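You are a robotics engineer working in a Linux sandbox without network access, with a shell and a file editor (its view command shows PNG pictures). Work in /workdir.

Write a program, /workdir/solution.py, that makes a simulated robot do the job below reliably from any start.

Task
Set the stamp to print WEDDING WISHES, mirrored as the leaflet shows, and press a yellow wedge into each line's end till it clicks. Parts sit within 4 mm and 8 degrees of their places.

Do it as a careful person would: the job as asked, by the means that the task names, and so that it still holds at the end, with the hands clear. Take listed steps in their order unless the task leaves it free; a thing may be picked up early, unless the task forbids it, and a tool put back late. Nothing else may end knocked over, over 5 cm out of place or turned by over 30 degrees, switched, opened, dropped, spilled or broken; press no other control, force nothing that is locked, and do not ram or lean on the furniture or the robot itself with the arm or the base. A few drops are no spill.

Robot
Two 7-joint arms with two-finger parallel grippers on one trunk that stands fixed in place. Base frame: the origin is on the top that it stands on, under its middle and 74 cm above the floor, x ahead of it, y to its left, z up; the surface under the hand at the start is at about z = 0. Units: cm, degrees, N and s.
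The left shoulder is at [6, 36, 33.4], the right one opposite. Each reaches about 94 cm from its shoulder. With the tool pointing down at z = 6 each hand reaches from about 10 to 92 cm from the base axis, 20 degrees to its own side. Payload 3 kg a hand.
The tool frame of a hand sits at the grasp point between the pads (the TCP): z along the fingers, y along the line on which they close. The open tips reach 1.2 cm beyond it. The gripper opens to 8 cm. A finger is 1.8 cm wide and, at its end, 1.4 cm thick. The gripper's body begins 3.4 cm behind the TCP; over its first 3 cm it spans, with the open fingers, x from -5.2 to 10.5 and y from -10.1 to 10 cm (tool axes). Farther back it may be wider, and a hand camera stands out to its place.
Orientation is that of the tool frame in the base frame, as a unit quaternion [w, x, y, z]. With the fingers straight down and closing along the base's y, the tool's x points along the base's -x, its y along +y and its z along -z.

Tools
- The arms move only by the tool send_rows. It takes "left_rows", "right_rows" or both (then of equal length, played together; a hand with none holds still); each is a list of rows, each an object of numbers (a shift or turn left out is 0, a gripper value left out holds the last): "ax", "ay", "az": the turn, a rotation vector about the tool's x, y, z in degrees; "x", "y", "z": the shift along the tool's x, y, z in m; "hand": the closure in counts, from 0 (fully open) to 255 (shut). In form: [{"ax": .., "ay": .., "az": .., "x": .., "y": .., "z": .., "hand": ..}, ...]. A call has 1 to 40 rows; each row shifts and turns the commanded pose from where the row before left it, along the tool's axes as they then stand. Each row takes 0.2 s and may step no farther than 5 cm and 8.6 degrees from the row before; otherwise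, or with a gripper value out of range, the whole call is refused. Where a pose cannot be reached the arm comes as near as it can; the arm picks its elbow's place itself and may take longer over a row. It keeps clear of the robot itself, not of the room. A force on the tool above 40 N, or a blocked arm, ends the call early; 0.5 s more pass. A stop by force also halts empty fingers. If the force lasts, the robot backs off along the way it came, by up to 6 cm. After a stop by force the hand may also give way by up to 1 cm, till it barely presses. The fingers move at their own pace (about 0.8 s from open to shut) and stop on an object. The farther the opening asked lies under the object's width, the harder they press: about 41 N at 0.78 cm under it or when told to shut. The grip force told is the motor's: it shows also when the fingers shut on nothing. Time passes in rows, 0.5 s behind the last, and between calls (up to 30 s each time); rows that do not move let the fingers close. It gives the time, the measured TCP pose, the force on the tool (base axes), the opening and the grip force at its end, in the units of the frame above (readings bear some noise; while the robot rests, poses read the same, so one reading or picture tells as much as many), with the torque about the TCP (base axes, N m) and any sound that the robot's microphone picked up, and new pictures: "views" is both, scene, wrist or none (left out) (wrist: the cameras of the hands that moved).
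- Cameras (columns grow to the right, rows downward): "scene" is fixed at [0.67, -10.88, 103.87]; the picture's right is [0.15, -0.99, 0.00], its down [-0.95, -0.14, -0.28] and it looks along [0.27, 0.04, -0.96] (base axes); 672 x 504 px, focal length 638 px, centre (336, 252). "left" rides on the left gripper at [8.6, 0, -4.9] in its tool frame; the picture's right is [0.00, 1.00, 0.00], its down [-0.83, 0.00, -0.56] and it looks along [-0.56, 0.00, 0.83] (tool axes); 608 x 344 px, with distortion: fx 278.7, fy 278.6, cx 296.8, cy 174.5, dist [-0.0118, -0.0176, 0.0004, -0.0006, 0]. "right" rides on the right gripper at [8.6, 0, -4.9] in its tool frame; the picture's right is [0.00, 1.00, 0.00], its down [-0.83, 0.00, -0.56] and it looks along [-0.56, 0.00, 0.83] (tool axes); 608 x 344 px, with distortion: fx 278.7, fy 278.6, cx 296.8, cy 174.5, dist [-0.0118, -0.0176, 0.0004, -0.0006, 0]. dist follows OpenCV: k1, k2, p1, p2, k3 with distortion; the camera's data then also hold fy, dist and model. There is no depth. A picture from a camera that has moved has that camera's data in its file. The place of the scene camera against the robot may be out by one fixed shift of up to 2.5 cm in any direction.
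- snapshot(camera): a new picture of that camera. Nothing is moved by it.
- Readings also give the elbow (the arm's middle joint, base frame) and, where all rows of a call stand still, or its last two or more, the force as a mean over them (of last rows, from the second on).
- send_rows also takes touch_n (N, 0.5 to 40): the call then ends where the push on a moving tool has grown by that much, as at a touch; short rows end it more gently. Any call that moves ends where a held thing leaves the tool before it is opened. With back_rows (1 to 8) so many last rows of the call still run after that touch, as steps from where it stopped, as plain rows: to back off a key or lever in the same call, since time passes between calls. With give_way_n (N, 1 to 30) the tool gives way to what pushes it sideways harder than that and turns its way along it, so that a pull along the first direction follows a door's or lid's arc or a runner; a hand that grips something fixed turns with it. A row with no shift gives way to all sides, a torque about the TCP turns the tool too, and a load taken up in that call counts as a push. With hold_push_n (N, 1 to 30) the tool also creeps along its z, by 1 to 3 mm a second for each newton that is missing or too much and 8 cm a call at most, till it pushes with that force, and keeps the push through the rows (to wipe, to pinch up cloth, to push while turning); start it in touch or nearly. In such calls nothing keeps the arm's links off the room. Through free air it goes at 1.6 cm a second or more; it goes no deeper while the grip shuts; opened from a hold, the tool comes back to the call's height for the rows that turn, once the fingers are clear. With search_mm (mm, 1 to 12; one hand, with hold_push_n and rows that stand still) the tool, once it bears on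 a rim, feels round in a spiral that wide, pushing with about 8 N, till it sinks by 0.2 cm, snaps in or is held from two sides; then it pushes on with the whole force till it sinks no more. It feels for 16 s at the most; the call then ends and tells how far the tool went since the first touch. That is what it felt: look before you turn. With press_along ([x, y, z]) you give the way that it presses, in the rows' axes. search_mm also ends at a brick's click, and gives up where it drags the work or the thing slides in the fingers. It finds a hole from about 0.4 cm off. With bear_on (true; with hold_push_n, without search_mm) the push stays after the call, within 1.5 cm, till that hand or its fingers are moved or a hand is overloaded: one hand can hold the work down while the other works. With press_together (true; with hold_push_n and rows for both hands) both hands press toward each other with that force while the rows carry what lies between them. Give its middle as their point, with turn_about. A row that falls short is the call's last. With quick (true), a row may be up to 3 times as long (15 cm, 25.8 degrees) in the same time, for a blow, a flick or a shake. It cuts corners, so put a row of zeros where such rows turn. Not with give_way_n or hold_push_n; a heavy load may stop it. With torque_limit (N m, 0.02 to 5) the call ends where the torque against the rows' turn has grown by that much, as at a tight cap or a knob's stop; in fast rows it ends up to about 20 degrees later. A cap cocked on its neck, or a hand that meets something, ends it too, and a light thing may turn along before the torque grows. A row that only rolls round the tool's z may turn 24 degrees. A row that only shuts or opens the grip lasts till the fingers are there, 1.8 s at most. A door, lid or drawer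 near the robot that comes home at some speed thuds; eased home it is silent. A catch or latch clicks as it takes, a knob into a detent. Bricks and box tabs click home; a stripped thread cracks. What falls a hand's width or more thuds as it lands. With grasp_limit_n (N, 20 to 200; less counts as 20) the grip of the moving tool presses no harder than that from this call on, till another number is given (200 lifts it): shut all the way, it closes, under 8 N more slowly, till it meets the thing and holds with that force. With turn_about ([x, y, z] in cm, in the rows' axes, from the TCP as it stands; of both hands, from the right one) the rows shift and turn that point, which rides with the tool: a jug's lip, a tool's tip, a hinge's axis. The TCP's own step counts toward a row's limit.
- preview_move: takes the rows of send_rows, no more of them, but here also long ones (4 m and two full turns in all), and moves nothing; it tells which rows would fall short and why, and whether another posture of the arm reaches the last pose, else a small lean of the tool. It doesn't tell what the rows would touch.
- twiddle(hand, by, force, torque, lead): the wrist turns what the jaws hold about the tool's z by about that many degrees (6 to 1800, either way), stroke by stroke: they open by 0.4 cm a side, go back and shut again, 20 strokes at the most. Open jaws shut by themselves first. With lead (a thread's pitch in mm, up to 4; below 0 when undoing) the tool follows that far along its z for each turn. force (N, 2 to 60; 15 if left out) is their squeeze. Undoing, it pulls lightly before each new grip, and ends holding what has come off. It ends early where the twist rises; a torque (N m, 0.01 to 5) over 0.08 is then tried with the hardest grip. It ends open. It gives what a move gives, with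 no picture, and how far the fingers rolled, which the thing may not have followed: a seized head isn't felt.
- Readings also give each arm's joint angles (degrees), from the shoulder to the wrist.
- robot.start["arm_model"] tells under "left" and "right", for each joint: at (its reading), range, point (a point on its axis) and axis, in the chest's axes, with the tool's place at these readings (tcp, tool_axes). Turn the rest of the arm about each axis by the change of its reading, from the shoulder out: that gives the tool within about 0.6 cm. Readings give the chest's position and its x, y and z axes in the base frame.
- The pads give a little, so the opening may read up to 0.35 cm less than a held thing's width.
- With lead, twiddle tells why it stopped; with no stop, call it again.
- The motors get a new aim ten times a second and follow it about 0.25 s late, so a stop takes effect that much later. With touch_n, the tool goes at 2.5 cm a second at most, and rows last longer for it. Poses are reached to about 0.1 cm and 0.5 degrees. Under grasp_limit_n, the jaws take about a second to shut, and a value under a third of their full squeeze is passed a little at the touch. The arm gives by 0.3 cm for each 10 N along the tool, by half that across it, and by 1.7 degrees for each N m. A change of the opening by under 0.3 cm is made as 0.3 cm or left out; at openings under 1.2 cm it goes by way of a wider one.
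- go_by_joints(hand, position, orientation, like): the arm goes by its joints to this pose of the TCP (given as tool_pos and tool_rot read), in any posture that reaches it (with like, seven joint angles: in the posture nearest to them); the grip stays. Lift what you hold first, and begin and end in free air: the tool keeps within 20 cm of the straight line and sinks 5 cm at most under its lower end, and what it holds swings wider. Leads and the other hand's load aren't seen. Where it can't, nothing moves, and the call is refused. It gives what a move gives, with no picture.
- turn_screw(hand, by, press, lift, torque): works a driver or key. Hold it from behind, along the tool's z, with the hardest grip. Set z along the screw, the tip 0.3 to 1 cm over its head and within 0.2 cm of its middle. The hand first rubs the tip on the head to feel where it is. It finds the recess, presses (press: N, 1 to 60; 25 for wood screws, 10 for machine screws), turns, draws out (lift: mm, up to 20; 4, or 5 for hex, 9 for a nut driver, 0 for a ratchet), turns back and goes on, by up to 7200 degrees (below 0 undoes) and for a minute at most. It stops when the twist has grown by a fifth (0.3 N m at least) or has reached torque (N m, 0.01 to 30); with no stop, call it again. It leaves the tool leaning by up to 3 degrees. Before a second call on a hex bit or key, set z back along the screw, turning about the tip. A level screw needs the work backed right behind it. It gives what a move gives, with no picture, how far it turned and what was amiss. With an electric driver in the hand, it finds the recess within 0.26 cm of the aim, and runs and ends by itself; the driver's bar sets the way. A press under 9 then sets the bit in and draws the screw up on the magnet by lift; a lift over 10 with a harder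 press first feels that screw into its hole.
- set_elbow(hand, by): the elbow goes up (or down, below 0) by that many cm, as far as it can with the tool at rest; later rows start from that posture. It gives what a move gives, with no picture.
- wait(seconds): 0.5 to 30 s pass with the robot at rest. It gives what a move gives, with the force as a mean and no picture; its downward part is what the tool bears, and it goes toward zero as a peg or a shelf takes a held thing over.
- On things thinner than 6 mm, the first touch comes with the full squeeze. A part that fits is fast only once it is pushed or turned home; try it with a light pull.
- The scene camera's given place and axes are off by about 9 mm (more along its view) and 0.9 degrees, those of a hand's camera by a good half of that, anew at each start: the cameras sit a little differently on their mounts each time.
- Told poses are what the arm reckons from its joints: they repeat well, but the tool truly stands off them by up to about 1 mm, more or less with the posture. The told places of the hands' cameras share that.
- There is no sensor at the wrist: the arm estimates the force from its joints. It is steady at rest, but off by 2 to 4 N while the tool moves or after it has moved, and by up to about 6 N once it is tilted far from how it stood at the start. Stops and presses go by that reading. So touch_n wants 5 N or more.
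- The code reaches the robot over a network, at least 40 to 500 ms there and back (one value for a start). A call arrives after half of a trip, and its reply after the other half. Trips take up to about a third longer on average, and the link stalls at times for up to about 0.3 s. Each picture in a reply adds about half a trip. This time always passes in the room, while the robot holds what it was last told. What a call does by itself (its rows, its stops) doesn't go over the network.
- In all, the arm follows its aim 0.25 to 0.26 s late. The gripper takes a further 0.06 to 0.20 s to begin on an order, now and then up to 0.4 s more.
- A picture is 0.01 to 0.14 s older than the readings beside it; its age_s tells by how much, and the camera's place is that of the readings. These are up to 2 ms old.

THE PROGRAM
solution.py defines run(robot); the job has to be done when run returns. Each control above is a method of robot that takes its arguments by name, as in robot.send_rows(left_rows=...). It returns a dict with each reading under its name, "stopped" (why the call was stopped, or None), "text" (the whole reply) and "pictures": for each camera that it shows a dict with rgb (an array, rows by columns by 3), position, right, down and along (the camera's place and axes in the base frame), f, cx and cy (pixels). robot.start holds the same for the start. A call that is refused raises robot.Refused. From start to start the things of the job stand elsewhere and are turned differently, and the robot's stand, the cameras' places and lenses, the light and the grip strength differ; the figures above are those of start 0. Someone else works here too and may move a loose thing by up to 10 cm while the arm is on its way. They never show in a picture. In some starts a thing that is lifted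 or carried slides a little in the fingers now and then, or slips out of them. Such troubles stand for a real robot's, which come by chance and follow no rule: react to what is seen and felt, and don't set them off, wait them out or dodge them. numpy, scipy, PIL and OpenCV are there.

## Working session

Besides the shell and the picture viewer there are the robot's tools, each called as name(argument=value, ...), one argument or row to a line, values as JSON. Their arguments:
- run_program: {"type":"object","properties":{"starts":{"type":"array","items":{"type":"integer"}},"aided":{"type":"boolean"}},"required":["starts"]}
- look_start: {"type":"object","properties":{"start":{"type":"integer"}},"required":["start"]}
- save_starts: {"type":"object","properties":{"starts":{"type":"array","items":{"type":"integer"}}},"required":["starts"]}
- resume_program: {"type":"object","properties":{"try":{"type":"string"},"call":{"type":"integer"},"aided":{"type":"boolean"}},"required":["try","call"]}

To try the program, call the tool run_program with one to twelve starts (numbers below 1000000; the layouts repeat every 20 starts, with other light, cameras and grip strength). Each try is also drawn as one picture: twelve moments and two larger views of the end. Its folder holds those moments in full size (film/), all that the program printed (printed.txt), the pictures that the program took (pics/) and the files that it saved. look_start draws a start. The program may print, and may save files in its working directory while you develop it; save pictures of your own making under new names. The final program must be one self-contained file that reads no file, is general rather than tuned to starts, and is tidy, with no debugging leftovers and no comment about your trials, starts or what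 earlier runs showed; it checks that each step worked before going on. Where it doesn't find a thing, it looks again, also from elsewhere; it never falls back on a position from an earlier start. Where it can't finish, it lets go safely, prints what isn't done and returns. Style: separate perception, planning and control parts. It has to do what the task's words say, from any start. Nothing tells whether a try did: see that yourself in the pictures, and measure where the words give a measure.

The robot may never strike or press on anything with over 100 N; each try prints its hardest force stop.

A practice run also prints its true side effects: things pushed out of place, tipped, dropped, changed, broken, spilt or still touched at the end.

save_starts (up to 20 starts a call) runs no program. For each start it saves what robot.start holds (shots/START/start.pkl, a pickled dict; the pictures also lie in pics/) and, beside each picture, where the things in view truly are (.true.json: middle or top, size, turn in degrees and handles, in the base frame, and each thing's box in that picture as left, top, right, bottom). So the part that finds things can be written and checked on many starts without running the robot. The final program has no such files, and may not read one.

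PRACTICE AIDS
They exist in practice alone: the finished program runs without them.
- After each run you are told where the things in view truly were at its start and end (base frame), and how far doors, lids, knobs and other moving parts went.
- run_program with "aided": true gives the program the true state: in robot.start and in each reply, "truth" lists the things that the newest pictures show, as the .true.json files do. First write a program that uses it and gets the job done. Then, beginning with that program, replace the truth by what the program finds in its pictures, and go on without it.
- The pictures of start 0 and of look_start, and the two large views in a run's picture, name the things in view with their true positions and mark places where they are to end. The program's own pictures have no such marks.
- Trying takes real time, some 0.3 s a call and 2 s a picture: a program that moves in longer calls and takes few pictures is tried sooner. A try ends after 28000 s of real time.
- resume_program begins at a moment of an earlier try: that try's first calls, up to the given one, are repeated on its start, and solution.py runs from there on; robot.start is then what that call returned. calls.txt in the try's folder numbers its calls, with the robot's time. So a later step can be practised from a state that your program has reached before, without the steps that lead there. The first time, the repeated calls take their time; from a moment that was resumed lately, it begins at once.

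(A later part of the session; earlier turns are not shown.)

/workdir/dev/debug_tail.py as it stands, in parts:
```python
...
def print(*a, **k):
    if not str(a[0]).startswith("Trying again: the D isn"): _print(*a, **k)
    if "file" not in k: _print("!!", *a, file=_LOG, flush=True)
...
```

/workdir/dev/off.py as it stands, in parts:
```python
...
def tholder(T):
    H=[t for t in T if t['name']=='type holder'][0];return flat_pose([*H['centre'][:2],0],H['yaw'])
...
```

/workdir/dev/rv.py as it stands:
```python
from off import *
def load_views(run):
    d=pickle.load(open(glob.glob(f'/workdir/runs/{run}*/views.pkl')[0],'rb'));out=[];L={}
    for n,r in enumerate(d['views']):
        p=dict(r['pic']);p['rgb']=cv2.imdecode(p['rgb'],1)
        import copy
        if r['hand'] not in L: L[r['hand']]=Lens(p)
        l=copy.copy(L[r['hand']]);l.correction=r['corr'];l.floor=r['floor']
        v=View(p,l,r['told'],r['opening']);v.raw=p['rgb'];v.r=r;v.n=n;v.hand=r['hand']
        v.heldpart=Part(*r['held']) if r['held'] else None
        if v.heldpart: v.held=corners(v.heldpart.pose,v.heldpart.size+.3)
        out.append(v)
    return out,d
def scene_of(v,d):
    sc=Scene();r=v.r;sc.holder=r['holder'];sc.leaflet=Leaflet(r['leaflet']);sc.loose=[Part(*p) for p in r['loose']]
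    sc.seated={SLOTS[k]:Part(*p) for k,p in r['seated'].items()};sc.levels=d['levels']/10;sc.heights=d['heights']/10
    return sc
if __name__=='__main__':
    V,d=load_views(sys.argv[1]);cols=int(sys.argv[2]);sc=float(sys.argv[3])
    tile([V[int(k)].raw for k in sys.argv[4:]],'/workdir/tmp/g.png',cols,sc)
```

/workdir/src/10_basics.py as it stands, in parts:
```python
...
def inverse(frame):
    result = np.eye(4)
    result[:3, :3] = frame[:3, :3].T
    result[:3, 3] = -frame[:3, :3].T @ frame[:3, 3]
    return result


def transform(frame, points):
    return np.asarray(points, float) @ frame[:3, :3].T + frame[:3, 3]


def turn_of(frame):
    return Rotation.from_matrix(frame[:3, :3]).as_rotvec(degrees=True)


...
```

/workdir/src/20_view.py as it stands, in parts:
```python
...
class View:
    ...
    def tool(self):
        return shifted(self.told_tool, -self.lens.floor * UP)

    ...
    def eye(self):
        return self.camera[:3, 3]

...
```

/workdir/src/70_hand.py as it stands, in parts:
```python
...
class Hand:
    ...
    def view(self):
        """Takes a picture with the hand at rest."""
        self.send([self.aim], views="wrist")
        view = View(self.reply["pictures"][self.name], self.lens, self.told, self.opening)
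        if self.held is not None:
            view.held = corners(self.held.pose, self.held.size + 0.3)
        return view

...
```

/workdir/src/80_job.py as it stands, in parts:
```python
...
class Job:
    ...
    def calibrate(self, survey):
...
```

run_program(
  starts=[117,213,227,116,221,222,223,224,225,228],
  aided=true,
)

```text
start 117: the program ran to its end; ended at 1285 s after 854 calls; force stops 0; side effects: none; picture: runs/019_start117/film.png
truly, at the start (base frame, cm): type holder middle [28.5, -12.1, 1.4], turned -173.0 degrees; letter w block middle [28.6, -39.4, 1.5], turned -85.0 degrees; letter e block middle [20.6, 27.5, 1.1], turned 113.0 degrees; letter d block middle [35.7, -46.2, 1.5], turned -89.0 degrees; letter d block middle [38.9, 15.6, 1.5], turned 116.0 degrees; letter i block middle [26.0, 33.6, 1.5], turned -127.0 degrees; letter n block middle [35.4, -32.2, 1.5], turned -85.0 degrees; letter g block middle [43.0, 23.5, 1.5], turned -97.0 degrees; letter w block middle [39.5, -45.2, 1.5], turned 145.0 degrees; letter i block middle [32.7, 17.0, 1.5], turned 0.0 degrees; letter s block middle [28.7, -46.4, 1.5], turned -80.0 degrees; letter h block middle [35.6, -39.2, 1.5], turned -92.0 degrees; letter e block middle [30.4, 42.5, 1.1], turned 139.0 degrees; letter s block middle [23.4, 42.4, 1.1], turned -63.0 degrees; locking wedge middle [43.0, 16.5, 1.3], turned -90.0 degrees; locking wedge middle [28.4, -32.4, 1.3], turned -89.0 degrees
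truly, at the end (base frame, cm): type holder middle [28.1, -12.2, 1.4], turned -172.0 degrees; letter w block middle [22.3, -15.0, 2.9], turned -172.0 degrees; letter e block middle [24.1, -14.8, 2.9], turned -172.0 degrees; letter d block middle [25.9, -14.6, 2.9], turned -172.0 degrees; letter d block middle [27.7, -14.3, 2.9], turned -172.0 degrees; letter i block middle [29.5, -14.1, 2.9], turned -172.0 degrees; letter n block middle [31.3, -13.8, 2.9], turned -172.0 degrees; letter g block middle [33.0, -13.6, 2.9], turned -172.0 degrees; letter w block middle [22.6, -10.8, 2.9], turned -172.0 degrees; letter i block middle [24.4, -10.6, 2.9], turned 8.0 degrees; letter s block middle [26.2, -10.4, 2.9], turned 8.0 degrees; letter h block middle [28.0, -10.1, 2.9], turned 7.0 degrees; letter e block middle [29.8, -9.9, 2.9], turned -173.0 degrees; letter s block middle [31.6, -9.6, 2.9], turned 8.0 degrees; locking wedge middle [33.2, -9.4, 2.7], turned 8.0 degrees; locking wedge middle [34.7, -13.4, 2.7], turned -172.0 degrees
Trying again: the W slipped out of the left hand
seated 15 views 95 real 1663s

start 213: the program ran to its end; ended at 1091 s after 777 calls; force stops 0; side effects: none; picture: runs/019_start213/film.png
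truly, at the start (base frame, cm): type holder middle [32.5, -13.5, 1.4], turned -61.0 degrees; letter w block middle [23.1, -38.4, 1.5], turned -89.0 degrees; letter e block middle [19.0, 31.7, 1.5], turned -51.0 degrees; letter d block middle [29.7, -45.8, 1.5], turned -93.0 degrees; letter d block middle [26.7, 22.6, 1.5], turned -163.0 degrees; letter i block middle [24.8, 42.6, 1.1], turned 104.0 degrees; letter n block middle [30.5, -31.8, 1.5], turned -89.0 degrees; letter g block middle [36.6, 22.1, 1.5], turned -97.0 degrees; letter w block middle [38.8, -41.8, 1.5], turned -64.0 degrees; letter i block middle [20.0, 27.2, 1.5], turned 109.0 degrees; letter s block middle [22.7, -45.4, 1.5], turned -84.0 degrees; letter h block middle [30.1, -38.8, 1.5], turned -96.0 degrees; letter e block middle [33.9, 42.7, 1.1], turned 112.0 degrees; letter s block middle [24.8, 28.9, 1.5], turned -139.0 degrees; locking wedge middle [36.6, 15.1, 1.3], turned -90.0 degrees; locking wedge middle [23.6, -31.4, 1.3], turned -93.0 degrees
truly, at the end (base frame, cm): type holder middle [32.7, -13.9, 1.4], turned -60.0 degrees; letter w block middle [33.5, -19.4, 2.9], turned -60.0 degrees; letter e block middle [29.9, -13.1, 2.9], turned -60.0 degrees; letter d block middle [35.7, -15.0, 2.9], turned -60.0 degrees; letter d block middle [34.8, -13.4, 2.9], turned -60.0 degrees; letter i block middle [33.9, -11.8, 2.9], turned 120.0 degrees; letter n block middle [33.0, -10.3, 2.9], turned -60.0 degrees; letter g block middle [32.1, -8.7, 2.9], turned -61.0 degrees; letter w block middle [37.5, -18.1, 2.9], turned -60.0 degrees; letter i block middle [32.6, -17.9, 2.9], turned 119.0 degrees; letter s block middle [29.0, -11.5, 2.9], turned -60.0 degrees; letter h block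 middle [30.8, -14.7, 2.9], turned -60.0 degrees; letter e block middle [36.6, -16.5, 2.9], turned -60.0 degrees; letter s block middle [31.7, -16.3, 2.9], turned 120.0 degrees; locking wedge middle [31.3, -7.3, 2.7], turned -60.0 degrees; locking wedge middle [28.2, -10.2, 2.7], turned -61.0 degrees
Trying again: the D slipped out of the right hand
seated 15 views 87 real 1395s

start 227: the program ran to its end; ended at 1142 s after 688 calls; force stops 0; side effects: none; picture: runs/019_start227/film.png
truly, at the start (base frame, cm): type holder middle [37.7, -0.9, 1.4], turned 33.0 degrees; letter w block middle [28.5, -31.1, 1.5], turned -88.0 degrees; letter e block middle [37.7, 23.5, 1.5], turned -115.0 degrees; letter d block middle [35.3, -38.3, 1.5], turned -92.0 degrees; letter d block middle [38.2, 46.1, 1.1], turned 169.0 degrees; letter i block middle [19.6, 38.8, 0.9], turned 7.0 degrees; letter n block middle [35.7, -24.3, 1.5], turned -88.0 degrees; letter g block middle [43.0, 28.5, 1.5], turned -97.0 degrees; letter w block middle [51.2, -32.1, 1.1], turned 142.0 degrees; letter i block middle [36.0, 33.9, 1.5], turned -167.0 degrees; letter s block middle [28.3, -38.1, 1.5], turned -83.0 degrees; letter h block middle [35.5, -31.3, 1.5], turned -95.0 degrees; letter e block middle [26.4, 39.3, 1.5], turned 111.0 degrees; letter s block middle [33.7, 23.9, 1.5], turned 103.0 degrees; locking wedge middle [43.0, 21.5, 1.3], turned -90.0 degrees; locking wedge middle [28.7, -24.1, 1.3], turned -92.0 degrees
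truly, at the end (base frame, cm): type holder middle [37.7, -0.9, 1.4], turned 33.0 degrees; letter w block middle [28.5, -31.1, 1.5], turned -88.0 degrees; letter e block middle [37.7, 23.5, 1.5], turned -115.0 degrees; letter d block middle [35.3, -38.3, 1.5], turned -92.0 degrees; letter d block middle [38.2, 46.1, 1.1], turned 169.0 degrees; letter i block middle [19.6, 38.8, 0.9], turned 7.0 degrees; letter n block middle [35.7, -24.3, 1.5], turned -88.0 degrees; letter g block middle [43.0, 28.5, 1.5], turned -97.0 degrees; letter w block middle [51.2, -32.1, 1.1], turned 142.0 degrees; letter i block middle [36.0, 33.9, 1.5], turned -167.0 degrees; letter s block middle [28.3, -38.1, 1.5], turned -83.0 degrees; letter h block middle [35.5, -31.3, 1.5], turned -95.0 degrees; letter e block middle [26.4, 39.3, 1.5], turned 111.0 degrees; letter s block middle [33.7, 23.9, 1.5], turned 103.0 degrees; locking wedge middle [43.0, 21.5, 1.3], turned -90.0 degrees; locking wedge middle [28.7, -24.1, 1.3], turned -92.0 degrees
Stopping: can't find: I
seated 0 views 156 real 1277s

start 116: the program ran to its end; ended at 957 s after 669 calls; force stops 0; side effects: none; picture: runs/019_start116/film.png
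truly, at the start (base frame, cm): type holder middle [32.1, -8.3, 1.4], turned -160.0 degrees; letter w block middle [28.2, -38.5, 1.5], turned -81.0 degrees; letter e block middle [26.9, 18.5, 1.5], turned 54.0 degrees; letter d block middle [35.8, -44.9, 1.5], turned -85.0 degrees; letter d block middle [36.0, 23.5, 1.5], turned -81.0 degrees; letter i block middle [32.5, 41.7, 1.1], turned -125.0 degrees; letter n block middle [34.6, -30.9, 1.5], turned -81.0 degrees; letter g block middle [43.0, 23.5, 1.5], turned -97.0 degrees; letter w block middle [39.8, -33.7, 1.5], turned -17.0 degrees; letter i block middle [24.8, 30.1, 1.5], turned -73.0 degrees; letter s block middle [28.9, -45.5, 1.5], turned -76.0 degrees; letter h block middle [35.2, -37.9, 1.5], turned -88.0 degrees; letter e block middle [37.9, 17.1, 1.5], turned -132.0 degrees; letter s block middle [21.6, 34.3, 1.1], turned -144.0 degrees; locking wedge middle [43.0, 16.5, 1.3], turned -90.0 degrees; locking wedge middle [27.6, -31.6, 1.3], turned -85.0 degrees
truly, at the end (base frame, cm): type holder middle [31.3, -8.5, 1.4], turned -160.0 degrees; letter w block middle [26.3, -12.5, 2.9], turned -160.0 degrees; letter e block middle [32.5, -5.9, 2.9], turned -160.0 degrees; letter d block middle [29.6, -11.3, 2.9], turned -160.0 degrees; letter d block middle [31.3, -10.6, 2.9], turned -160.0 degrees; letter i block middle [33.0, -10.0, 2.9], turned -160.0 degrees; letter n block middle [34.7, -9.5, 2.9], turned -160.0 degrees; letter g block middle [36.4, -8.8, 2.9], turned -160.0 degrees; letter w block middle [25.7, -8.4, 2.9], turned -160.0 degrees; letter i block middle [27.4, -7.8, 2.9], turned -160.0 degrees; letter s block middle [34.2, -5.3, 2.9], turned -160.0 degrees; letter h block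 middle [30.8, -6.5, 2.9], turned -160.0 degrees; letter e block middle [28.0, -11.9, 2.9], turned -160.0 degrees; letter s block middle [29.1, -7.1, 2.9], turned -160.0 degrees; locking wedge middle [38.0, -8.2, 2.8], turned -160.0 degrees; locking wedge middle [35.8, -4.7, 2.7], turned -160.0 degrees
seated 15 views 73 real 1231s

start 221: the program ran to its end; ended at 1378 s after 903 calls; force stops 0; side effects: none; picture: runs/019_start221/film.png
truly, at the start (base frame, cm): type holder middle [37.7, -6.9, 1.4], turned 109.0 degrees; letter w block middle [29.0, -34.5, 1.5], turned -86.0 degrees; letter e block middle [38.5, 32.6, 1.5], turned 166.0 degrees; letter d block middle [36.0, -41.5, 1.5], turned -90.0 degrees; letter d block middle [38.2, 24.2, 1.5], turned 88.0 degrees; letter i block middle [32.5, 16.0, 1.5], turned 87.0 degrees; letter n block middle [36.0, -27.5, 1.5], turned -86.0 degrees; letter g block middle [43.2, 21.7, 1.5], turned -95.0 degrees; letter w block middle [43.8, -50.8, 1.1], turned -44.0 degrees; letter i block middle [32.9, 24.5, 1.5], turned 18.0 degrees; letter s block middle [29.0, -41.5, 1.5], turned -81.0 degrees; letter h block middle [36.0, -34.5, 1.5], turned -93.0 degrees; letter e block middle [28.7, 32.1, 1.5], turned -134.0 degrees; letter s block middle [29.0, 21.6, 1.5], turned -91.0 degrees; locking wedge middle [43.4, 14.7, 1.3], turned -88.0 degrees; locking wedge middle [29.0, -27.5, 1.3], turned -90.0 degrees
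truly, at the end (base frame, cm): type holder middle [37.7, -6.9, 1.4], turned 108.0 degrees; letter w block middle [33.8, -1.7, 2.9], turned 108.0 degrees; letter e block middle [34.4, -3.4, 2.9], turned 108.0 degrees; letter d block middle [35.5, -6.8, 2.9], turned 108.0 degrees; letter d block middle [34.9, -5.1, 2.9], turned 108.0 degrees; letter i block middle [36.1, -8.5, 2.9], turned 108.0 degrees; letter n block middle [31.2, -15.0, 1.1], turned 0.0 degrees; letter g block middle [43.2, 21.7, 1.5], turned -95.0 degrees; letter w block middle [43.8, -50.8, 1.1], turned -44.0 degrees; letter i block middle [32.9, 24.5, 1.5], turned 18.0 degrees; letter s block middle [29.0, -41.5, 1.5], turned -81.0 degrees; letter h block middle [36.0, -34.5, 1.5], turned -93.0 degrees; letter e block middle [28.7, 32.1, 1.5], turned -134.0 degrees; letter s block middle [29.0, 21.6, 1.5], turned -91.0 degrees; locking wedge middle [43.4, 14.7, 1.3], turned -88.0 degrees; locking wedge middle [29.0, -27.5, 1.3], turned -90.0 degrees
Stopping: the N couldn't be seated
seated 5 views 162 real 1641s

start 222: the program ran to its end; ended at 2323 s after 1452 calls; force stops 0; side effects: none; picture: runs/019_start222/film.png
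truly, at the start (base frame, cm): type holder middle [29.4, 2.8, 1.4], turned -94.0 degrees; letter w block middle [28.4, -24.2, 1.5], turned -95.0 degrees; letter e block middle [23.6, 42.9, 1.5], turned 86.0 degrees; letter d block middle [34.3, -32.2, 1.5], turned -99.0 degrees; letter d block middle [24.8, 52.8, 1.1], turned 32.0 degrees; letter i block middle [35.5, 31.6, 1.5], turned 83.0 degrees; letter n block middle [36.4, -18.4, 1.5], turned -95.0 degrees; letter g block middle [41.4, 33.3, 1.5], turned -97.0 degrees; letter w block middle [45.5, -27.0, 1.5], turned -35.0 degrees; letter i block middle [23.1, 28.2, 1.5], turned -75.0 degrees; letter s block middle [27.4, -31.1, 1.5], turned -90.0 degrees; letter h block middle [35.4, -25.3, 1.5], turned -102.0 degrees; letter e block middle [28.5, 29.0, 1.5], turned -70.0 degrees; letter s block middle [36.5, 49.6, 1.1], turned -152.0 degrees; locking wedge middle [41.4, 26.3, 1.3], turned -90.0 degrees; locking wedge middle [29.5, -17.3, 1.3], turned -99.0 degrees
truly, at the end (base frame, cm): type holder middle [29.4, 2.6, 1.4], turned -95.0 degrees; letter w block middle [30.9, -3.6, 2.9], turned -95.0 degrees; letter e block middle [27.6, 4.9, 2.9], turned -95.0 degrees; letter d block middle [31.3, 0.0, 2.9], turned -95.0 degrees; letter d block middle [31.5, 1.8, 2.9], turned -95.0 degrees; letter i block middle [31.6, 3.6, 2.9], turned 85.0 degrees; letter n block middle [31.7, 5.4, 2.9], turned -95.0 degrees; letter g block middle [31.9, 7.3, 2.9], turned -94.0 degrees; letter w block middle [26.9, -2.4, 2.9], turned -95.0 degrees; letter i block middle [27.1, -0.6, 2.9], turned -95.0 degrees; letter s block middle [31.3, 0.3, 5.1], turned 38.0 degrees; letter h block middle [27.4, 3.0, 2.9],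 turned 85.0 degrees; letter e block middle [31.1, -1.8, 2.9], turned -95.0 degrees; letter s block middle [27.2, 1.2, 2.9], turned 85.0 degrees; locking wedge middle [41.4, 26.3, 1.3], turned -90.0 degrees; locking wedge middle [29.5, -17.3, 1.3], turned -99.0 degrees
Stopping: can't find: S
seated 12 views 276 real 2743s

start 223: the program ran to its end; ended at 2123 s after 1165 calls; force stops 0; side effects: none; picture: runs/019_start223/film.png
truly, at the start (base frame, cm): type holder middle [34.2, 6.2, 1.4], turned 95.0 degrees; letter w block middle [27.7, -24.5, 1.5], turned -84.0 degrees; letter e block middle [24.5, 33.2, 1.5], turned -165.0 degrees; letter d block middle [35.0, -31.3, 1.5], turned -88.0 degrees; letter d block middle [30.8, 27.2, 1.5], turned 62.0 degrees; letter i block middle [36.6, 35.5, 1.5], turned -1.0 degrees; letter n block middle [34.5, -17.3, 1.5], turned -84.0 degrees; letter g block middle [43.0, 33.5, 1.5], turned -97.0 degrees; letter w block middle [40.9, -29.4, 1.5], turned 49.0 degrees; letter i block middle [34.0, 41.9, 1.5], turned -45.0 degrees; letter h block middle [34.7, -24.3, 1.5], turned -91.0 degrees; letter e block middle [21.8, 27.0, 1.1], turned 18.0 degrees; letter s block middle [28.3, 52.6, 1.1], turned 160.0 degrees; locking wedge middle [43.0, 26.5, 1.3], turned -90.0 degrees; locking wedge middle [27.5, -17.5, 1.3], turned -88.0 degrees; stamp leaflet middle [60.8, 4.3, 13.3], turned -88.0 degrees
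truly, at the end (base frame, cm): type holder middle [34.2, 6.9, 1.4], turned 94.0 degrees; letter e block middle [31.8, 10.9, 2.9], turned 94.0 degrees; letter d block middle [32.0, 9.1, 2.9], turned 94.0 degrees; letter d block middle [32.1, 7.3, 2.9], turned 94.0 degrees; letter i block middle [35.9, 10.4, 2.9], turned 94.0 degrees; letter n block middle [32.4, 3.8, 2.9], turned -86.0 degrees; letter g block middle [32.4, 1.9, 2.9], turned 94.0 degrees; letter i block middle [32.2, 5.6, 2.9], turned 94.0 degrees; letter s block middle [36.1, 8.6, 2.9], turned -86.0 degrees; letter h block middle [36.2, 6.8, 2.9], turned -86.0 degrees; letter e block middle [36.3, 5.0, 2.9], turned 94.0 degrees; letter s block middle [36.4, 3.2, 2.9], turned 94.0 degrees; locking wedge middle [36.6, 1.5, 2.7], turned -86.0 degrees; locking wedge middle [32.6, 0.3, 2.7], turned -85.0 degrees; baby t-shirt middle [31.6, -53.6, 3.1], its own corners (two of the hem, then the upper outer ends) [[26.7, -56.2, 0.2], [30.3, -55.1, 0.2], [39.6, -58.7, 0.4], [27.9, -44.3, 0.1]], the middle of its top edge [39.9, -48.9, 0.8], 24% lying open
I Trouble('the I slipped out of the left hand')
seated 15 views 166 real 2558s

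start 224: the program ran to its end; ended at 308 s after 267 calls; force stops 0; side effects: none; picture: runs/019_start224/film.png
truly, at the start (base frame, cm): type holder middle [29.1, -7.0, 1.4], turned 34.0 degrees; letter w block middle [29.0, -39.5, 1.5], turned -86.0 degrees; letter e block middle [32.0, 11.1, 1.5], turned -112.0 degrees; letter d block middle [36.0, -46.5, 1.5], turned -90.0 degrees; letter d block middle [37.9, 21.8, 1.5], turned 152.0 degrees; letter i block middle [28.6, 28.5, 1.5], turned -173.0 degrees; letter n block middle [36.0, -32.5, 1.5], turned -86.0 degrees; letter g block middle [43.0, 18.5, 1.5], turned -97.0 degrees; letter w block middle [51.3, -41.2, 1.1], turned -170.0 degrees; letter i block middle [29.2, 36.8, 1.1], turned 55.0 degrees; letter s block middle [29.0, -46.5, 1.5], turned -81.0 degrees; letter h block middle [36.0, -39.5, 1.5], turned -93.0 degrees; letter e block middle [27.1, 14.8, 1.5], turned 169.0 degrees; letter s block middle [36.7, 33.6, 1.1], turned 36.0 degrees; locking wedge middle [43.0, 11.5, 1.3], turned -90.0 degrees; locking wedge middle [29.0, -32.5, 1.3], turned -90.0 degrees
truly, at the end (base frame, cm): type holder middle [38.5, -7.4, 1.4], turned 32.0 degrees; letter w block middle [29.0, -39.5, 1.5], turned -86.0 degrees; letter e block middle [32.0, 11.1, 1.5], turned -112.0 degrees; letter d block middle [36.0, -46.5, 1.5], turned -90.0 degrees; letter d block middle [37.9, 21.8, 1.5], turned 152.0 degrees; letter i block middle [28.6, 28.5, 1.5], turned -173.0 degrees; letter n block middle [36.0, -32.5, 1.5], turned -86.0 degrees; letter g block middle [43.0, 18.5, 1.5], turned -97.0 degrees; letter w block middle [51.3, -41.2, 1.1], turned -170.0 degrees; letter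 i block middle [29.2, 36.8, 1.1], turned 55.0 degrees; letter s block middle [29.0, -46.5, 1.5], turned -81.0 degrees; letter h block middle [36.0, -39.5, 1.5], turned -93.0 degrees; letter e block middle [27.1, 14.8, 1.5], turned 169.0 degrees; letter s block middle [36.7, 33.6, 1.1], turned 36.0 degrees; locking wedge middle [43.0, 11.5, 1.3], turned -90.0 degrees; locking wedge middle [29.0, -32.5, 1.3], turned -90.0 degrees
Trying again: the W isn't where it was
Trying again: the fingers didn't close on the W
Trying again: the fingers didn't close on the W
Trying again: the fingers didn't close on the W
Trying again: the fingers didn't close on the W
Trying again: the fingers didn't close on the W
Trying again: the fingers didn't close on the W
Trying again: the fingers didn't close on the W
Trying again: the fingers didn't close on the W
Trying again: the W isn't where it was
Trying again: the W isn't where it was
Trying again: the fingers didn't close on the W
Trying again: the fingers didn't close on the W
Trying again: the W isn't where it was
Trying again: the W isn't where it was
Trying again: the fingers didn't close on the W
Stopping: the W couldn't be seated
seated 0 views 40 real 338s

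start 225: the program ran to its end; ended at 1812 s after 1248 calls; force stops 0; side effects: none; picture: runs/019_start225/film.png
truly, at the start (base frame, cm): type holder middle [38.5, 1.7, 1.4], turned 37.0 degrees; letter w block middle [29.0, -24.5, 1.5], turned -86.0 degrees; letter e block middle [28.4, 49.3, 1.1], turned -104.0 degrees; letter d block middle [36.0, -31.5, 1.5], turned -90.0 degrees; letter d block middle [27.3, 34.8, 1.5], turned 15.0 degrees; letter i block middle [24.7, 38.7, 1.5], turned 175.0 degrees; letter n block middle [36.0, -17.5, 1.5], turned -86.0 degrees; letter g block middle [43.0, 33.5, 1.5], turned -97.0 degrees; letter w block middle [40.9, -41.6, 1.1], turned 33.0 degrees; letter i block middle [28.2, 44.5, 1.5], turned -143.0 degrees; letter s block middle [29.0, -31.5, 1.5], turned -81.0 degrees; letter h block middle [36.0, -24.5, 1.5], turned -93.0 degrees; letter e block middle [31.0, 29.9, 1.5], turned -40.0 degrees; letter s block middle [27.1, 27.0, 1.5], turned 1.0 degrees; locking wedge middle [43.0, 26.5, 1.3], turned -90.0 degrees; locking wedge middle [29.0, -17.5, 1.3], turned -90.0 degrees
truly, at the end (base frame, cm): type holder middle [39.0, 2.2, 1.4], turned 37.0 degrees; letter w block middle [42.7, 7.5, 2.9], turned 36.0 degrees; letter e block middle [38.6, -0.6, 2.9], turned 37.0 degrees; letter d block middle [38.3, 4.3, 2.9], turned 36.0 degrees; letter d block middle [39.8, 5.3, 2.9], turned 36.0 degrees; letter i block middle [42.9, 2.6, 2.9], turned -143.0 degrees; letter n block middle [35.4, 2.1, 2.9], turned -144.0 degrees; letter g block middle [34.0, 1.1, 2.9], turned 36.0 degrees; letter w block middle [44.4, 3.7, 2.9], turned 37.0 degrees; letter i block middle [36.9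, 3.2, 2.9], turned -144.0 degrees; letter s block middle [37.1, -1.7, 2.9], turned 37.0 degrees; letter h block middle [40.0, 0.4, 2.9], turned -143.0 degrees; letter e block middle [41.2, 6.4, 2.9], turned 36.0 degrees; letter s block middle [41.5, 1.5, 2.9], turned 37.0 degrees; locking wedge middle [35.8, -2.7, 2.8], turned 36.0 degrees; locking wedge middle [32.6, 0.0, 2.7], turned -145.0 degrees
Trying again: the wedge can't be taken as planned
seated 15 views 174 real 2347s

start 228: the program ran to its end; ended at 3400 s after 2139 calls; force stops 0; side effects: none; picture: runs/019_start228/film.png
truly, at the start (base frame, cm): type holder middle [35.3, -12.2, 1.4], turned -36.0 degrees; letter w block middle [28.5, -39.4, 1.5], turned -78.0 degrees; letter e block middle [28.5, 35.3, 1.1], turned -10.0 degrees; letter d block middle [36.4, -45.4, 1.5], turned -82.0 degrees; letter d block middle [33.1, 26.3, 1.5], turned 50.0 degrees; letter i block middle [23.4, 35.5, 1.1], turned -113.0 degrees; letter n block middle [34.5, -31.5, 1.5], turned -78.0 degrees; letter g block middle [41.7, 14.8, 1.5], turned -106.0 degrees; letter w block middle [40.4, -43.4, 1.5], turned 19.0 degrees; letter s block middle [29.5, -46.3, 1.5], turned -73.0 degrees; letter h block middle [35.5, -38.4, 1.5], turned -85.0 degrees; letter s block middle [27.1, 27.8, 1.5], turned 137.0 degrees; locking wedge middle [40.6, 7.8, 1.3], turned -99.0 degrees; locking wedge middle [27.6, -32.5, 1.3], turned -82.0 degrees; stamp leaflet middle [61.4, -11.0, 13.3], turned -90.0 degrees; green letter tray middle [35.5, -38.4, 0.6], turned -82.0 degrees
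truly, at the end (base frame, cm): type holder middle [35.3, -12.3, 1.4], turned -36.0 degrees; letter w block middle [41.5, -14.3, 2.9], turned -36.0 degrees; letter e block middle [28.5, 35.3, 1.1], turned -10.0 degrees; letter d block middle [37.1, -11.1, 2.9], turned -36.0 degrees; letter d block middle [38.5, -12.1, 2.9], turned -36.0 degrees; letter i block middle [35.6, -10.0, 2.9], turned -36.0 degrees; letter n block middle [34.2, -8.9, 2.9], turned -36.0 degrees; letter g block middle [32.7, -7.8, 2.9], turned -36.0 degrees; letter w block middle [38.3, -17.1, 2.9], turned -36.0 degrees; letter i block middle [36.9, -16.0, 2.9], turned -36.0 degrees; letter s block middle [35.3, -14.9, 2.9], turned -35.0 degrees; letter h block middle [37.6, -15.8, 5.1], turned -16.0 degrees; letter e block middle [40.0, -13.2, 2.9], turned -36.0 degrees; letter s block middle [35.9, 23.5, 1.5], turned 137.0 degrees; locking wedge middle [40.6, 7.8, 1.3], turned -99.0 degrees; locking wedge middle [27.6, -32.5, 1.3], turned -82.0 degrees
Stopping: can't find: H
seated 10 views 436 real 4084s
```

```bash
cd /workdir && grep -v "^      #" runs/019_start224/log.txt | cut -c1-220 | head -42; cd dev; python3 - <<'EOF'
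from rv import *
V,d=load_views('019_start224')
for v in V[:22]:
    H=[t for t in v.r['truth'] if t['name']=='type holder'];print(v.n,v.hand,v.r['call'],H and (H[0]['centre'],H[0]['yaw']),v.tool[:3,3].round(0),v.lens.correction[:3,3].round(2),round(v.lens.floor,2))
EOF
```

```text
    view0 right held None
    view1 right held None
    view2 right held None
    view3 right held None
    view4 left held None
    view5 left held None
    view6 left held None
    view7 left held None
  = find_holder (view0, view1, view2, view3, view4, view5, view6, view7) [29.47, -7.76, 0.0] yaw 33.4 lean 0.0 [0.1s]
> calibrate  (view4, view5, view6, view7)
    view8 left held None
    view9 left held None
    view10 left held None
    view11 left held None
    view12 left held None
  = calibrate (view8, view9, view10, view11, view12, view7, view6) ([28.6, -8.23, 0.0] yaw 32.7 lean 0.0, (1.00, 0.98, 0.10, 0.34, 0.23, 0.82, 0.80)) [2.0s]
> find_holder_again  0.50
    view13 left held None
  = find_holder (view13) [38.31, -7.46, -0.0] yaw 31.7 lean 0.0 [0.1s]
    view14 left held None
    view15 left held None
    view16 left held None
    view17 left held None
    view18 left held None
  = calibrate (view14, view15, view16, view17, view18) ([38.46, -7.48, 0.0] yaw 31.2 lean 0.0, (0.99, 0.51, 0.00, 0.67, 0.99)) [2.5s]
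> calibrate  (view0, view1, view2, view3)
    view19 right held None
    view20 right held None
    view21 right held None
    view22 right held None
    view23 right held None
  = calibrate (view19, view20, view21, view22, view23, view3, view2) ([38.45, -7.44, 0.0] yaw 27.8 lean 0.0, (0.62, 1.00, 0.98, 0.93, 0.99, 0.01, 0.29)) [1.5s]
  = merge_sightings (D[36.66, -46.49, 1.5] turn[-0.0, -0.0, -93.7] s0.99, S[29.69, -46.04, 1.5] turn[0.0, 0.0, 95.4] s0.99, H[37.11, -39.54, 1.5] turn[0.0, 0.0, 83.1] s0.99, W[30.22, -39.11, 1.5] turn[-0.0, -0.0, -90.0] 
  = choose  right W[51.0, -42.59, 1.1] turn[-0.0, -0.0, -173.9] s0.98 [51.25, -42.56, 2.47, 6.09, 0.0] > [42.69, -2.88, 4.27, 207.84, 0.0] seats=True [0.2s]
> take  right W[51.0, -42.59, 1.1] turn[-0.0, -0.0, -173.9] s0.98 [51.25, -42.56, 2.47, 6.09, 0.0] > [42.69, -2.88, 4.27, 207.84, 0.0] seats=True
    view24 right held None
  = locate_loose view24 None [0.0s]
!! Trying again: the W isn't where it was
  = choose  right W[51.2, -41.29, 1.1] turn[-0.0, -0.0, -174.5] s0.99 [51.45, -41.27, 2.47, 5.51, 0.0] > [42.69, -2.88, 4.27, 207.84, 0.0] seats=True [0.1s]
> take  right W[51.2, -41.29, 1.1] turn[-0.0, -0.0, -174.5] s0.99 [51.45, -41.27, 2.47, 5.51, 0.0] > [42.69, -2.88, 4.27, 207.84, 0.0] seats=True
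    view25 right held None
  = locate_loose view25 W[51.1, -41.27, 1.1] turn[-0.0, -0.0, -174.7] s0.99 [0.0s]
0 right 11 ([29.1, -7.0, 1.4], 34.0) [ 45. -43.  21.] [0. 0. 0.] 0.0
1 right 14 ([29.1, -7.0, 1.4], 34.0) [ 31. -43.  21.] [0. 0. 0.] 0.0
2 right 18 ([29.1, -7.0, 1.4], 34.0) [ 31. -20.  21.] [0. 0. 0.] 0.0
3 right 21 ([29.1, -7.0, 1.4], 34.0) [ 44. -20.  21.] [0. 0. 0.] 0.0
4 left 28 ([29.1, -7.0, 1.4], 34.0) [45. 43. 21.] [0. 0. 0.] 0.0
5 left 31 ([29.1, -7.0, 1.4], 34.0) [31. 43. 21.] [0. 0. 0.] 0.0
6 left 35 ([29.1, -7.0, 1.4], 34.0) [31. 20. 21.] [0. 0. 0.] 0.0
7 left 38 ([29.1, -7.0, 1.4], 34.0) [44. 20. 21.] [0. 0. 0.] 0.0
8 left 43 ([29.1, -7.0, 1.4], 34.0) [ 32. -12.  18.] [0. 0. 0.] 0.0
9 left 46 ([29.1, -7.0, 1.4], 34.0) [28. -8. 14.] [0. 0. 0.] 0.0
10 left 49 ([38.5, -7.4, 1.4], 32.0) [30. -8. 10.] [0. 0. 0.] 0.0
11 left 53 ([38.5, -7.4, 1.4], 32.0) [30. -7. 14.] [0. 0. 0.] 0.0
12 left 56 ([38.5, -7.4, 1.4], 32.0) [30. -8. 14.] [0. 0. 0.] 0.0
13 left 60 ([38.5, -7.4, 1.4], 32.0) [37. -8. 17.] [0. 0. 0.] 2.59
14 left 63 ([38.5, -7.4, 1.4], 32.0) [ 42. -10.  15.] [0. 0. 0.] 2.59
15 left 66 ([38.5, -7.4, 1.4], 32.0) [37. -8. 11.] [0. 0. 0.] 2.59
16 left 69 ([38.5, -7.4, 1.4], 32.0) [38. -8.  8.] [0. 0. 0.] 2.59
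17 left 72 ([38.5, -7.4, 1.4], 32.0) [39. -6. 11.] [0. 0. 0.] 2.59
18 left 75 ([38.5, -7.4, 1.4], 32.0) [39. -7. 11.] [0. 0. 0.] 2.59
19 right 85 ([38.5, -7.4, 1.4], 32.0) [42. -5. 18.] [0. 0. 0.] 0.0
20 right 88 ([38.5, -7.4, 1.4], 32.0) [37. -7. 14.] [0. 0. 0.] 0.0
21 right 92 ([38.5, -7.4, 1.4], 32.0) [39. -7. 10.] [0. 0. 0.] 0.0
```

```bash
cd /workdir/dev && cat > t45.py <<'EOF'
from rv import *
import copy,re
def calsets(run):
    V,d=load_views(run)
    for l in open(f'/workdir/runs/{run}/log.txt'):
        if l.startswith('  = calibrate (view'):
            ns=[int(n) for n in re.findall(r'view(\d+)',l)];yield V,[V[n] for n in ns],d
def redo(vs,H):
    l=copy.copy(vs[0].lens);l.correction=np.eye(4);l.floor=0.;out=[]
    for v in vs: w=copy.copy(v);w.lens=l;out.append(w)
    h,sh=calibrate(out,H);return h,sh,l,out
if __name__=='__main__':
  for run in sorted(glob.glob('/workdir/runs/018_*'))+sorted(glob.glob('/workdir/runs/015_*'))[:4]:
    run=run.split('/')[-1]
    for V,vs,d in calsets(run):
        fresh=[v for v in vs if v.r['holder'] is not None];H=fresh[0].r['holder']
        a=redo(vs,H);b=redo(fresh,H);T=tholder(fresh[0].r['truth'])
        cam=inverse(fresh[0].told_tool)@fresh[0].told_camera
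        D=cam@b[2].correction@inverse(a[2].correction)@inverse(cam)
        print(run,vs[0].hand[0],len(fresh),len(vs),'d@tcp',(transform(D,(0,0,1.4))-(0,0,1.4)).round(2),'d@5',(transform(D,(0,0,6))-(0,0,6)).round(2),turn_of(D).round(1),'floor',round(a[2].floor,2),round(b[2].floor,2),'err',(a[0]-T)[:2,3].round(2),(b[0]-T)[:2,3].round(2),'min',round(min(b[1]),2),'corr',np.linalg.norm(b[2].correction[:3,3]).round(2),np.linalg.norm(turn_of(b[2].correction)).round(1))
EOF
python3 t45.py
```

```text
018_start109 l 5 6 d@tcp [0.   0.01 0.  ] d@5 [-0.    0.01  0.  ] [ 0.1 -0.  -0.2] floor -0.01 -0.01 err [0.08 0.01] [0.08 0.  ] min 0.98 corr 0.22 0.4
018_start109 r 5 7 d@tcp [0.01 0.02 0.01] d@5 [0.   0.01 0.01] [ 0.1 -0.1 -0. ] floor 0.12 0.12 err [0.06 0.08] [0.07 0.08] min 0.98 corr 0.69 0.4
018_start111 l 5 7 d@tcp [-0.   -0.02 -0.  ] d@5 [-0.   -0.01 -0.  ] [-0.1 -0.  -0.3] floor -0.04 -0.03 err [0.11 0.01] [0.12 0.01] min 0.98 corr 0.26 0.3
018_start111 r 5 7 d@tcp [-0.01 -0.01 -0.01] d@5 [-0.   -0.   -0.01] [-0.   0.   0.1] floor 0.11 0.11 err [0.06 0.07] [0.06 0.07] min 0.99 corr 0.61 0.7
018_start112 l 5 5 d@tcp [-0. -0.  0.] d@5 [-0. -0.  0.] [-0. -0.  0.] floor 0.04 0.04 err [0.11 0.05] [0.11 0.05] min 0.96 corr 0.94 0.4
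018_start112 r 5 7 d@tcp [0.   0.01 0.01] d@5 [0.   0.   0.01] [ 0.  -0.  -0.1] floor 0.15 0.14 err [0.11 0.14] [0.11 0.14] min 0.89 corr 0.86 0.3
018_start113 l 5 5 d@tcp [-0. -0. -0.] d@5 [-0. -0. -0.] [0. 0. 0.] floor -0.07 -0.07 err [0.13 0.1 ] [0.13 0.1 ] min 0.99 corr 1.0 0.5
018_start113 r 5 9 d@tcp [0.   0.01 0.02] d@5 [ 0.   -0.    0.02] [ 0.1 -0.  -0.2] floor 0.07 0.05 err [-0.03  0.14] [-0.03  0.14] min 0.97 corr 0.7 0.8
018_start114 l 5 7 d@tcp [-0.    0.01  0.  ] d@5 [0. 0. 0.] [0.  0.  0.1] floor -0.07 -0.07 err [ 0.04 -0.13] [ 0.04 -0.13] min 0.99 corr 1.4 0.2
018_start114 r 5 7 d@tcp [ 0.   -0.01  0.  ] d@5 [ 0.   -0.01  0.  ] [-0.  -0.  -0.2] floor 0.15 0.15 err [ 0.15 -0.07] [ 0.15 -0.07] min 0.99 corr 0.61 0.6
018_start115 l 5 7 d@tcp [ 0.   -0.01 -0.  ] d@5 [-0. -0. -0.] [-0. -0.  0.] floor 0.0 0.0 err [-0.04 -0.12] [-0.04 -0.12] min 0.99 corr 0.79 0.4
018_start115 r 5 7 d@tcp [-0.01 -0.01 -0.01] d@5 [-0.01  0.   -0.01] [-0.1  0.   0.3] floor 0.12 0.14 err [ 0.   -0.11] [ 0.  -0.1] min 1.0 corr 1.61 0.4
018_start116 l 5 7 d@tcp [0.02 0.01 0.05] d@5 [ 0.   -0.    0.05] [ 0.1 -0.2 -0.2] floor 0.12 0.08 err [0.03 0.05] [0.03 0.05] min 0.96 corr 0.68 0.7
018_start116 r 5 7 d@tcp [ 0.01 -0.02  0.03] d@5 [ 0.01 -0.01  0.03] [-0.1 -0.  -0.1] floor 0.13 0.09 err [-0.11  0.08] [-0.11  0.07] min 0.98 corr 0.59 0.2
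018_start117 l 5 5 d@tcp [-0. -0.  0.] d@5 [-0. -0.  0.] [-0.  0. -0.] floor 0.08 0.08 err [-0.   -0.16] [-0.   -0.16] min 0.87 corr 0.7 0.4
018_start117 r 5 7 d@tcp [0.01 0.01 0.01] d@5 [0.   0.   0.01] [ 0.1 -0.  -0.1] floor 0.16 0.15 err [ 0.06 -0.02] [ 0.06 -0.02] min 0.98 corr 0.9 0.2
018_start118 l 5 5 d@tcp [ 0.  0. -0.] d@5 [ 0.  0. -0.] [ 0. -0. -0.] floor -0.11 -0.11 err [-0.12  0.07] [-0.12  0.07] min 0.98 corr 0.61 0.6
018_start118 r 5 7 d@tcp [0.04 0.06 0.05] d@5 [0.02 0.02 0.05] [ 0.5 -0.3 -0.8] floor 0.18 0.15 err [0.03 0.09] [0.04 0.1 ] min 0.79 corr 1.39 0.6
018_start120 l 5 5 d@tcp [-0. -0. -0.] d@5 [-0. -0.  0.] [-0. -0. -0.] floor 0.08 0.08 err [-0.  0.] [-0.  0.] min 0.93 corr 0.16 0.8
018_start120 r 5 7 d@tcp [0.02 0.02 0.01] d@5 [0.01 0.01 0.01] [ 0.1 -0.1 -0. ] floor 0.19 0.19 err [ 0.02 -0.07] [ 0.02 -0.07] min 0.92 corr 1.37 0.2
018_start121 l 5 7 d@tcp [ 0.01 -0.01  0.01] d@5 [0.01 0.   0.01] [-0.2 -0.   0.6] floor -0.08 -0.09 err [-0.01  0.01] [-0.01  0.01] min 0.95 corr 0.3 0.9
018_start121 r 5 7 d@tcp [0.01 0.   0.03] d@5 [0.   0.   0.03] [ 0.  -0.1  0. ] floor 0.16 0.13 err [-0.02  0.06] [-0.02  0.06] min 0.98 corr 0.61 0.4
018_start126 l 5 7 d@tcp [-0.   -0.02 -0.  ] d@5 [-0.   -0.01 -0.  ] [-0.1  0.  -0.1] floor -0.04 -0.04 err [ 0.03 -0.12] [ 0.03 -0.12] min 0.82 corr 0.34 0.5
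018_start126 r 5 7 d@tcp [0.02 0.   0.02] d@5 [ 0.01 -0.    0.02] [ 0.  -0.1 -0.1] floor 0.18 0.16 err [ 0.21 -0.01] [ 0.21 -0.01] min 0.75 corr 1.37 0.4
015_start100 l 5 5 d@tcp [-0. -0. -0.] d@5 [-0. -0.  0.] [-0. -0.  0.] floor -0.01 -0.01 err [-0.02 -0.02] [-0.02 -0.02] min 0.93 corr 0.7 0.6
015_start100 r 5 7 d@tcp [ 0.01 -0.01  0.01] d@5 [ 0.   -0.    0.01] [-0. -0. -0.] floor 0.2 0.18 err [ 0.05 -0.07] [ 0.05 -0.07] min 0.85 corr 0.95 0.6
015_start101 l 5 7 d@tcp [-0.    0.01 -0.01] d@5 [-0.    0.   -0.01] [ 0.1  0.  -0.2] floor -0.1 -0.1 err [-0.09 -0.01] [-0.09 -0.01] min 0.82 corr 0.58 0.6
015_start101 r 5 7 d@tcp [ 0. -0.  0.] d@5 [ 0. -0.  0.] [ 0.  -0.  -0.2] floor 0.2 0.2 err [ 0.06 -0.09] [ 0.06 -0.09] min 0.96 corr 0.64 1.0
015_start102 l 5 7 d@tcp [0.01 0.   0.03] d@5 [ 0.   -0.    0.03] [ 0.1 -0.1 -0.2] floor 0.02 -0.0 err [0.05 0.12] [0.04 0.11] min 0.98 corr 0.67 0.3
015_start102 r 5 7 d@tcp [ 0.02 -0.01 -0.01] d@5 [ 0.01 -0.01 -0.01] [ 0.  -0.1 -0.5] floor 0.16 0.16 err [-0.01  0.08] [-0.01  0.08] min 0.98 corr 0.15 0.9
015_start103 l 5 7 d@tcp [0.01 0.01 0.01] d@5 [-0.   -0.    0.01] [ 0.1 -0.1 -0.5] floor 0.07 0.07 err [ 0.12 -0.12] [ 0.12 -0.12] min 0.96 corr 0.84 0.7
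015_start103 r 5 7 d@tcp [-0.   -0.01 -0.02] d@5 [ 0.   -0.01 -0.02] [-0.   0.  -0.2] floor 0.1 0.12 err [0.01 0.05] [0.01 0.05] min 0.98 corr 0.58 0.7
```

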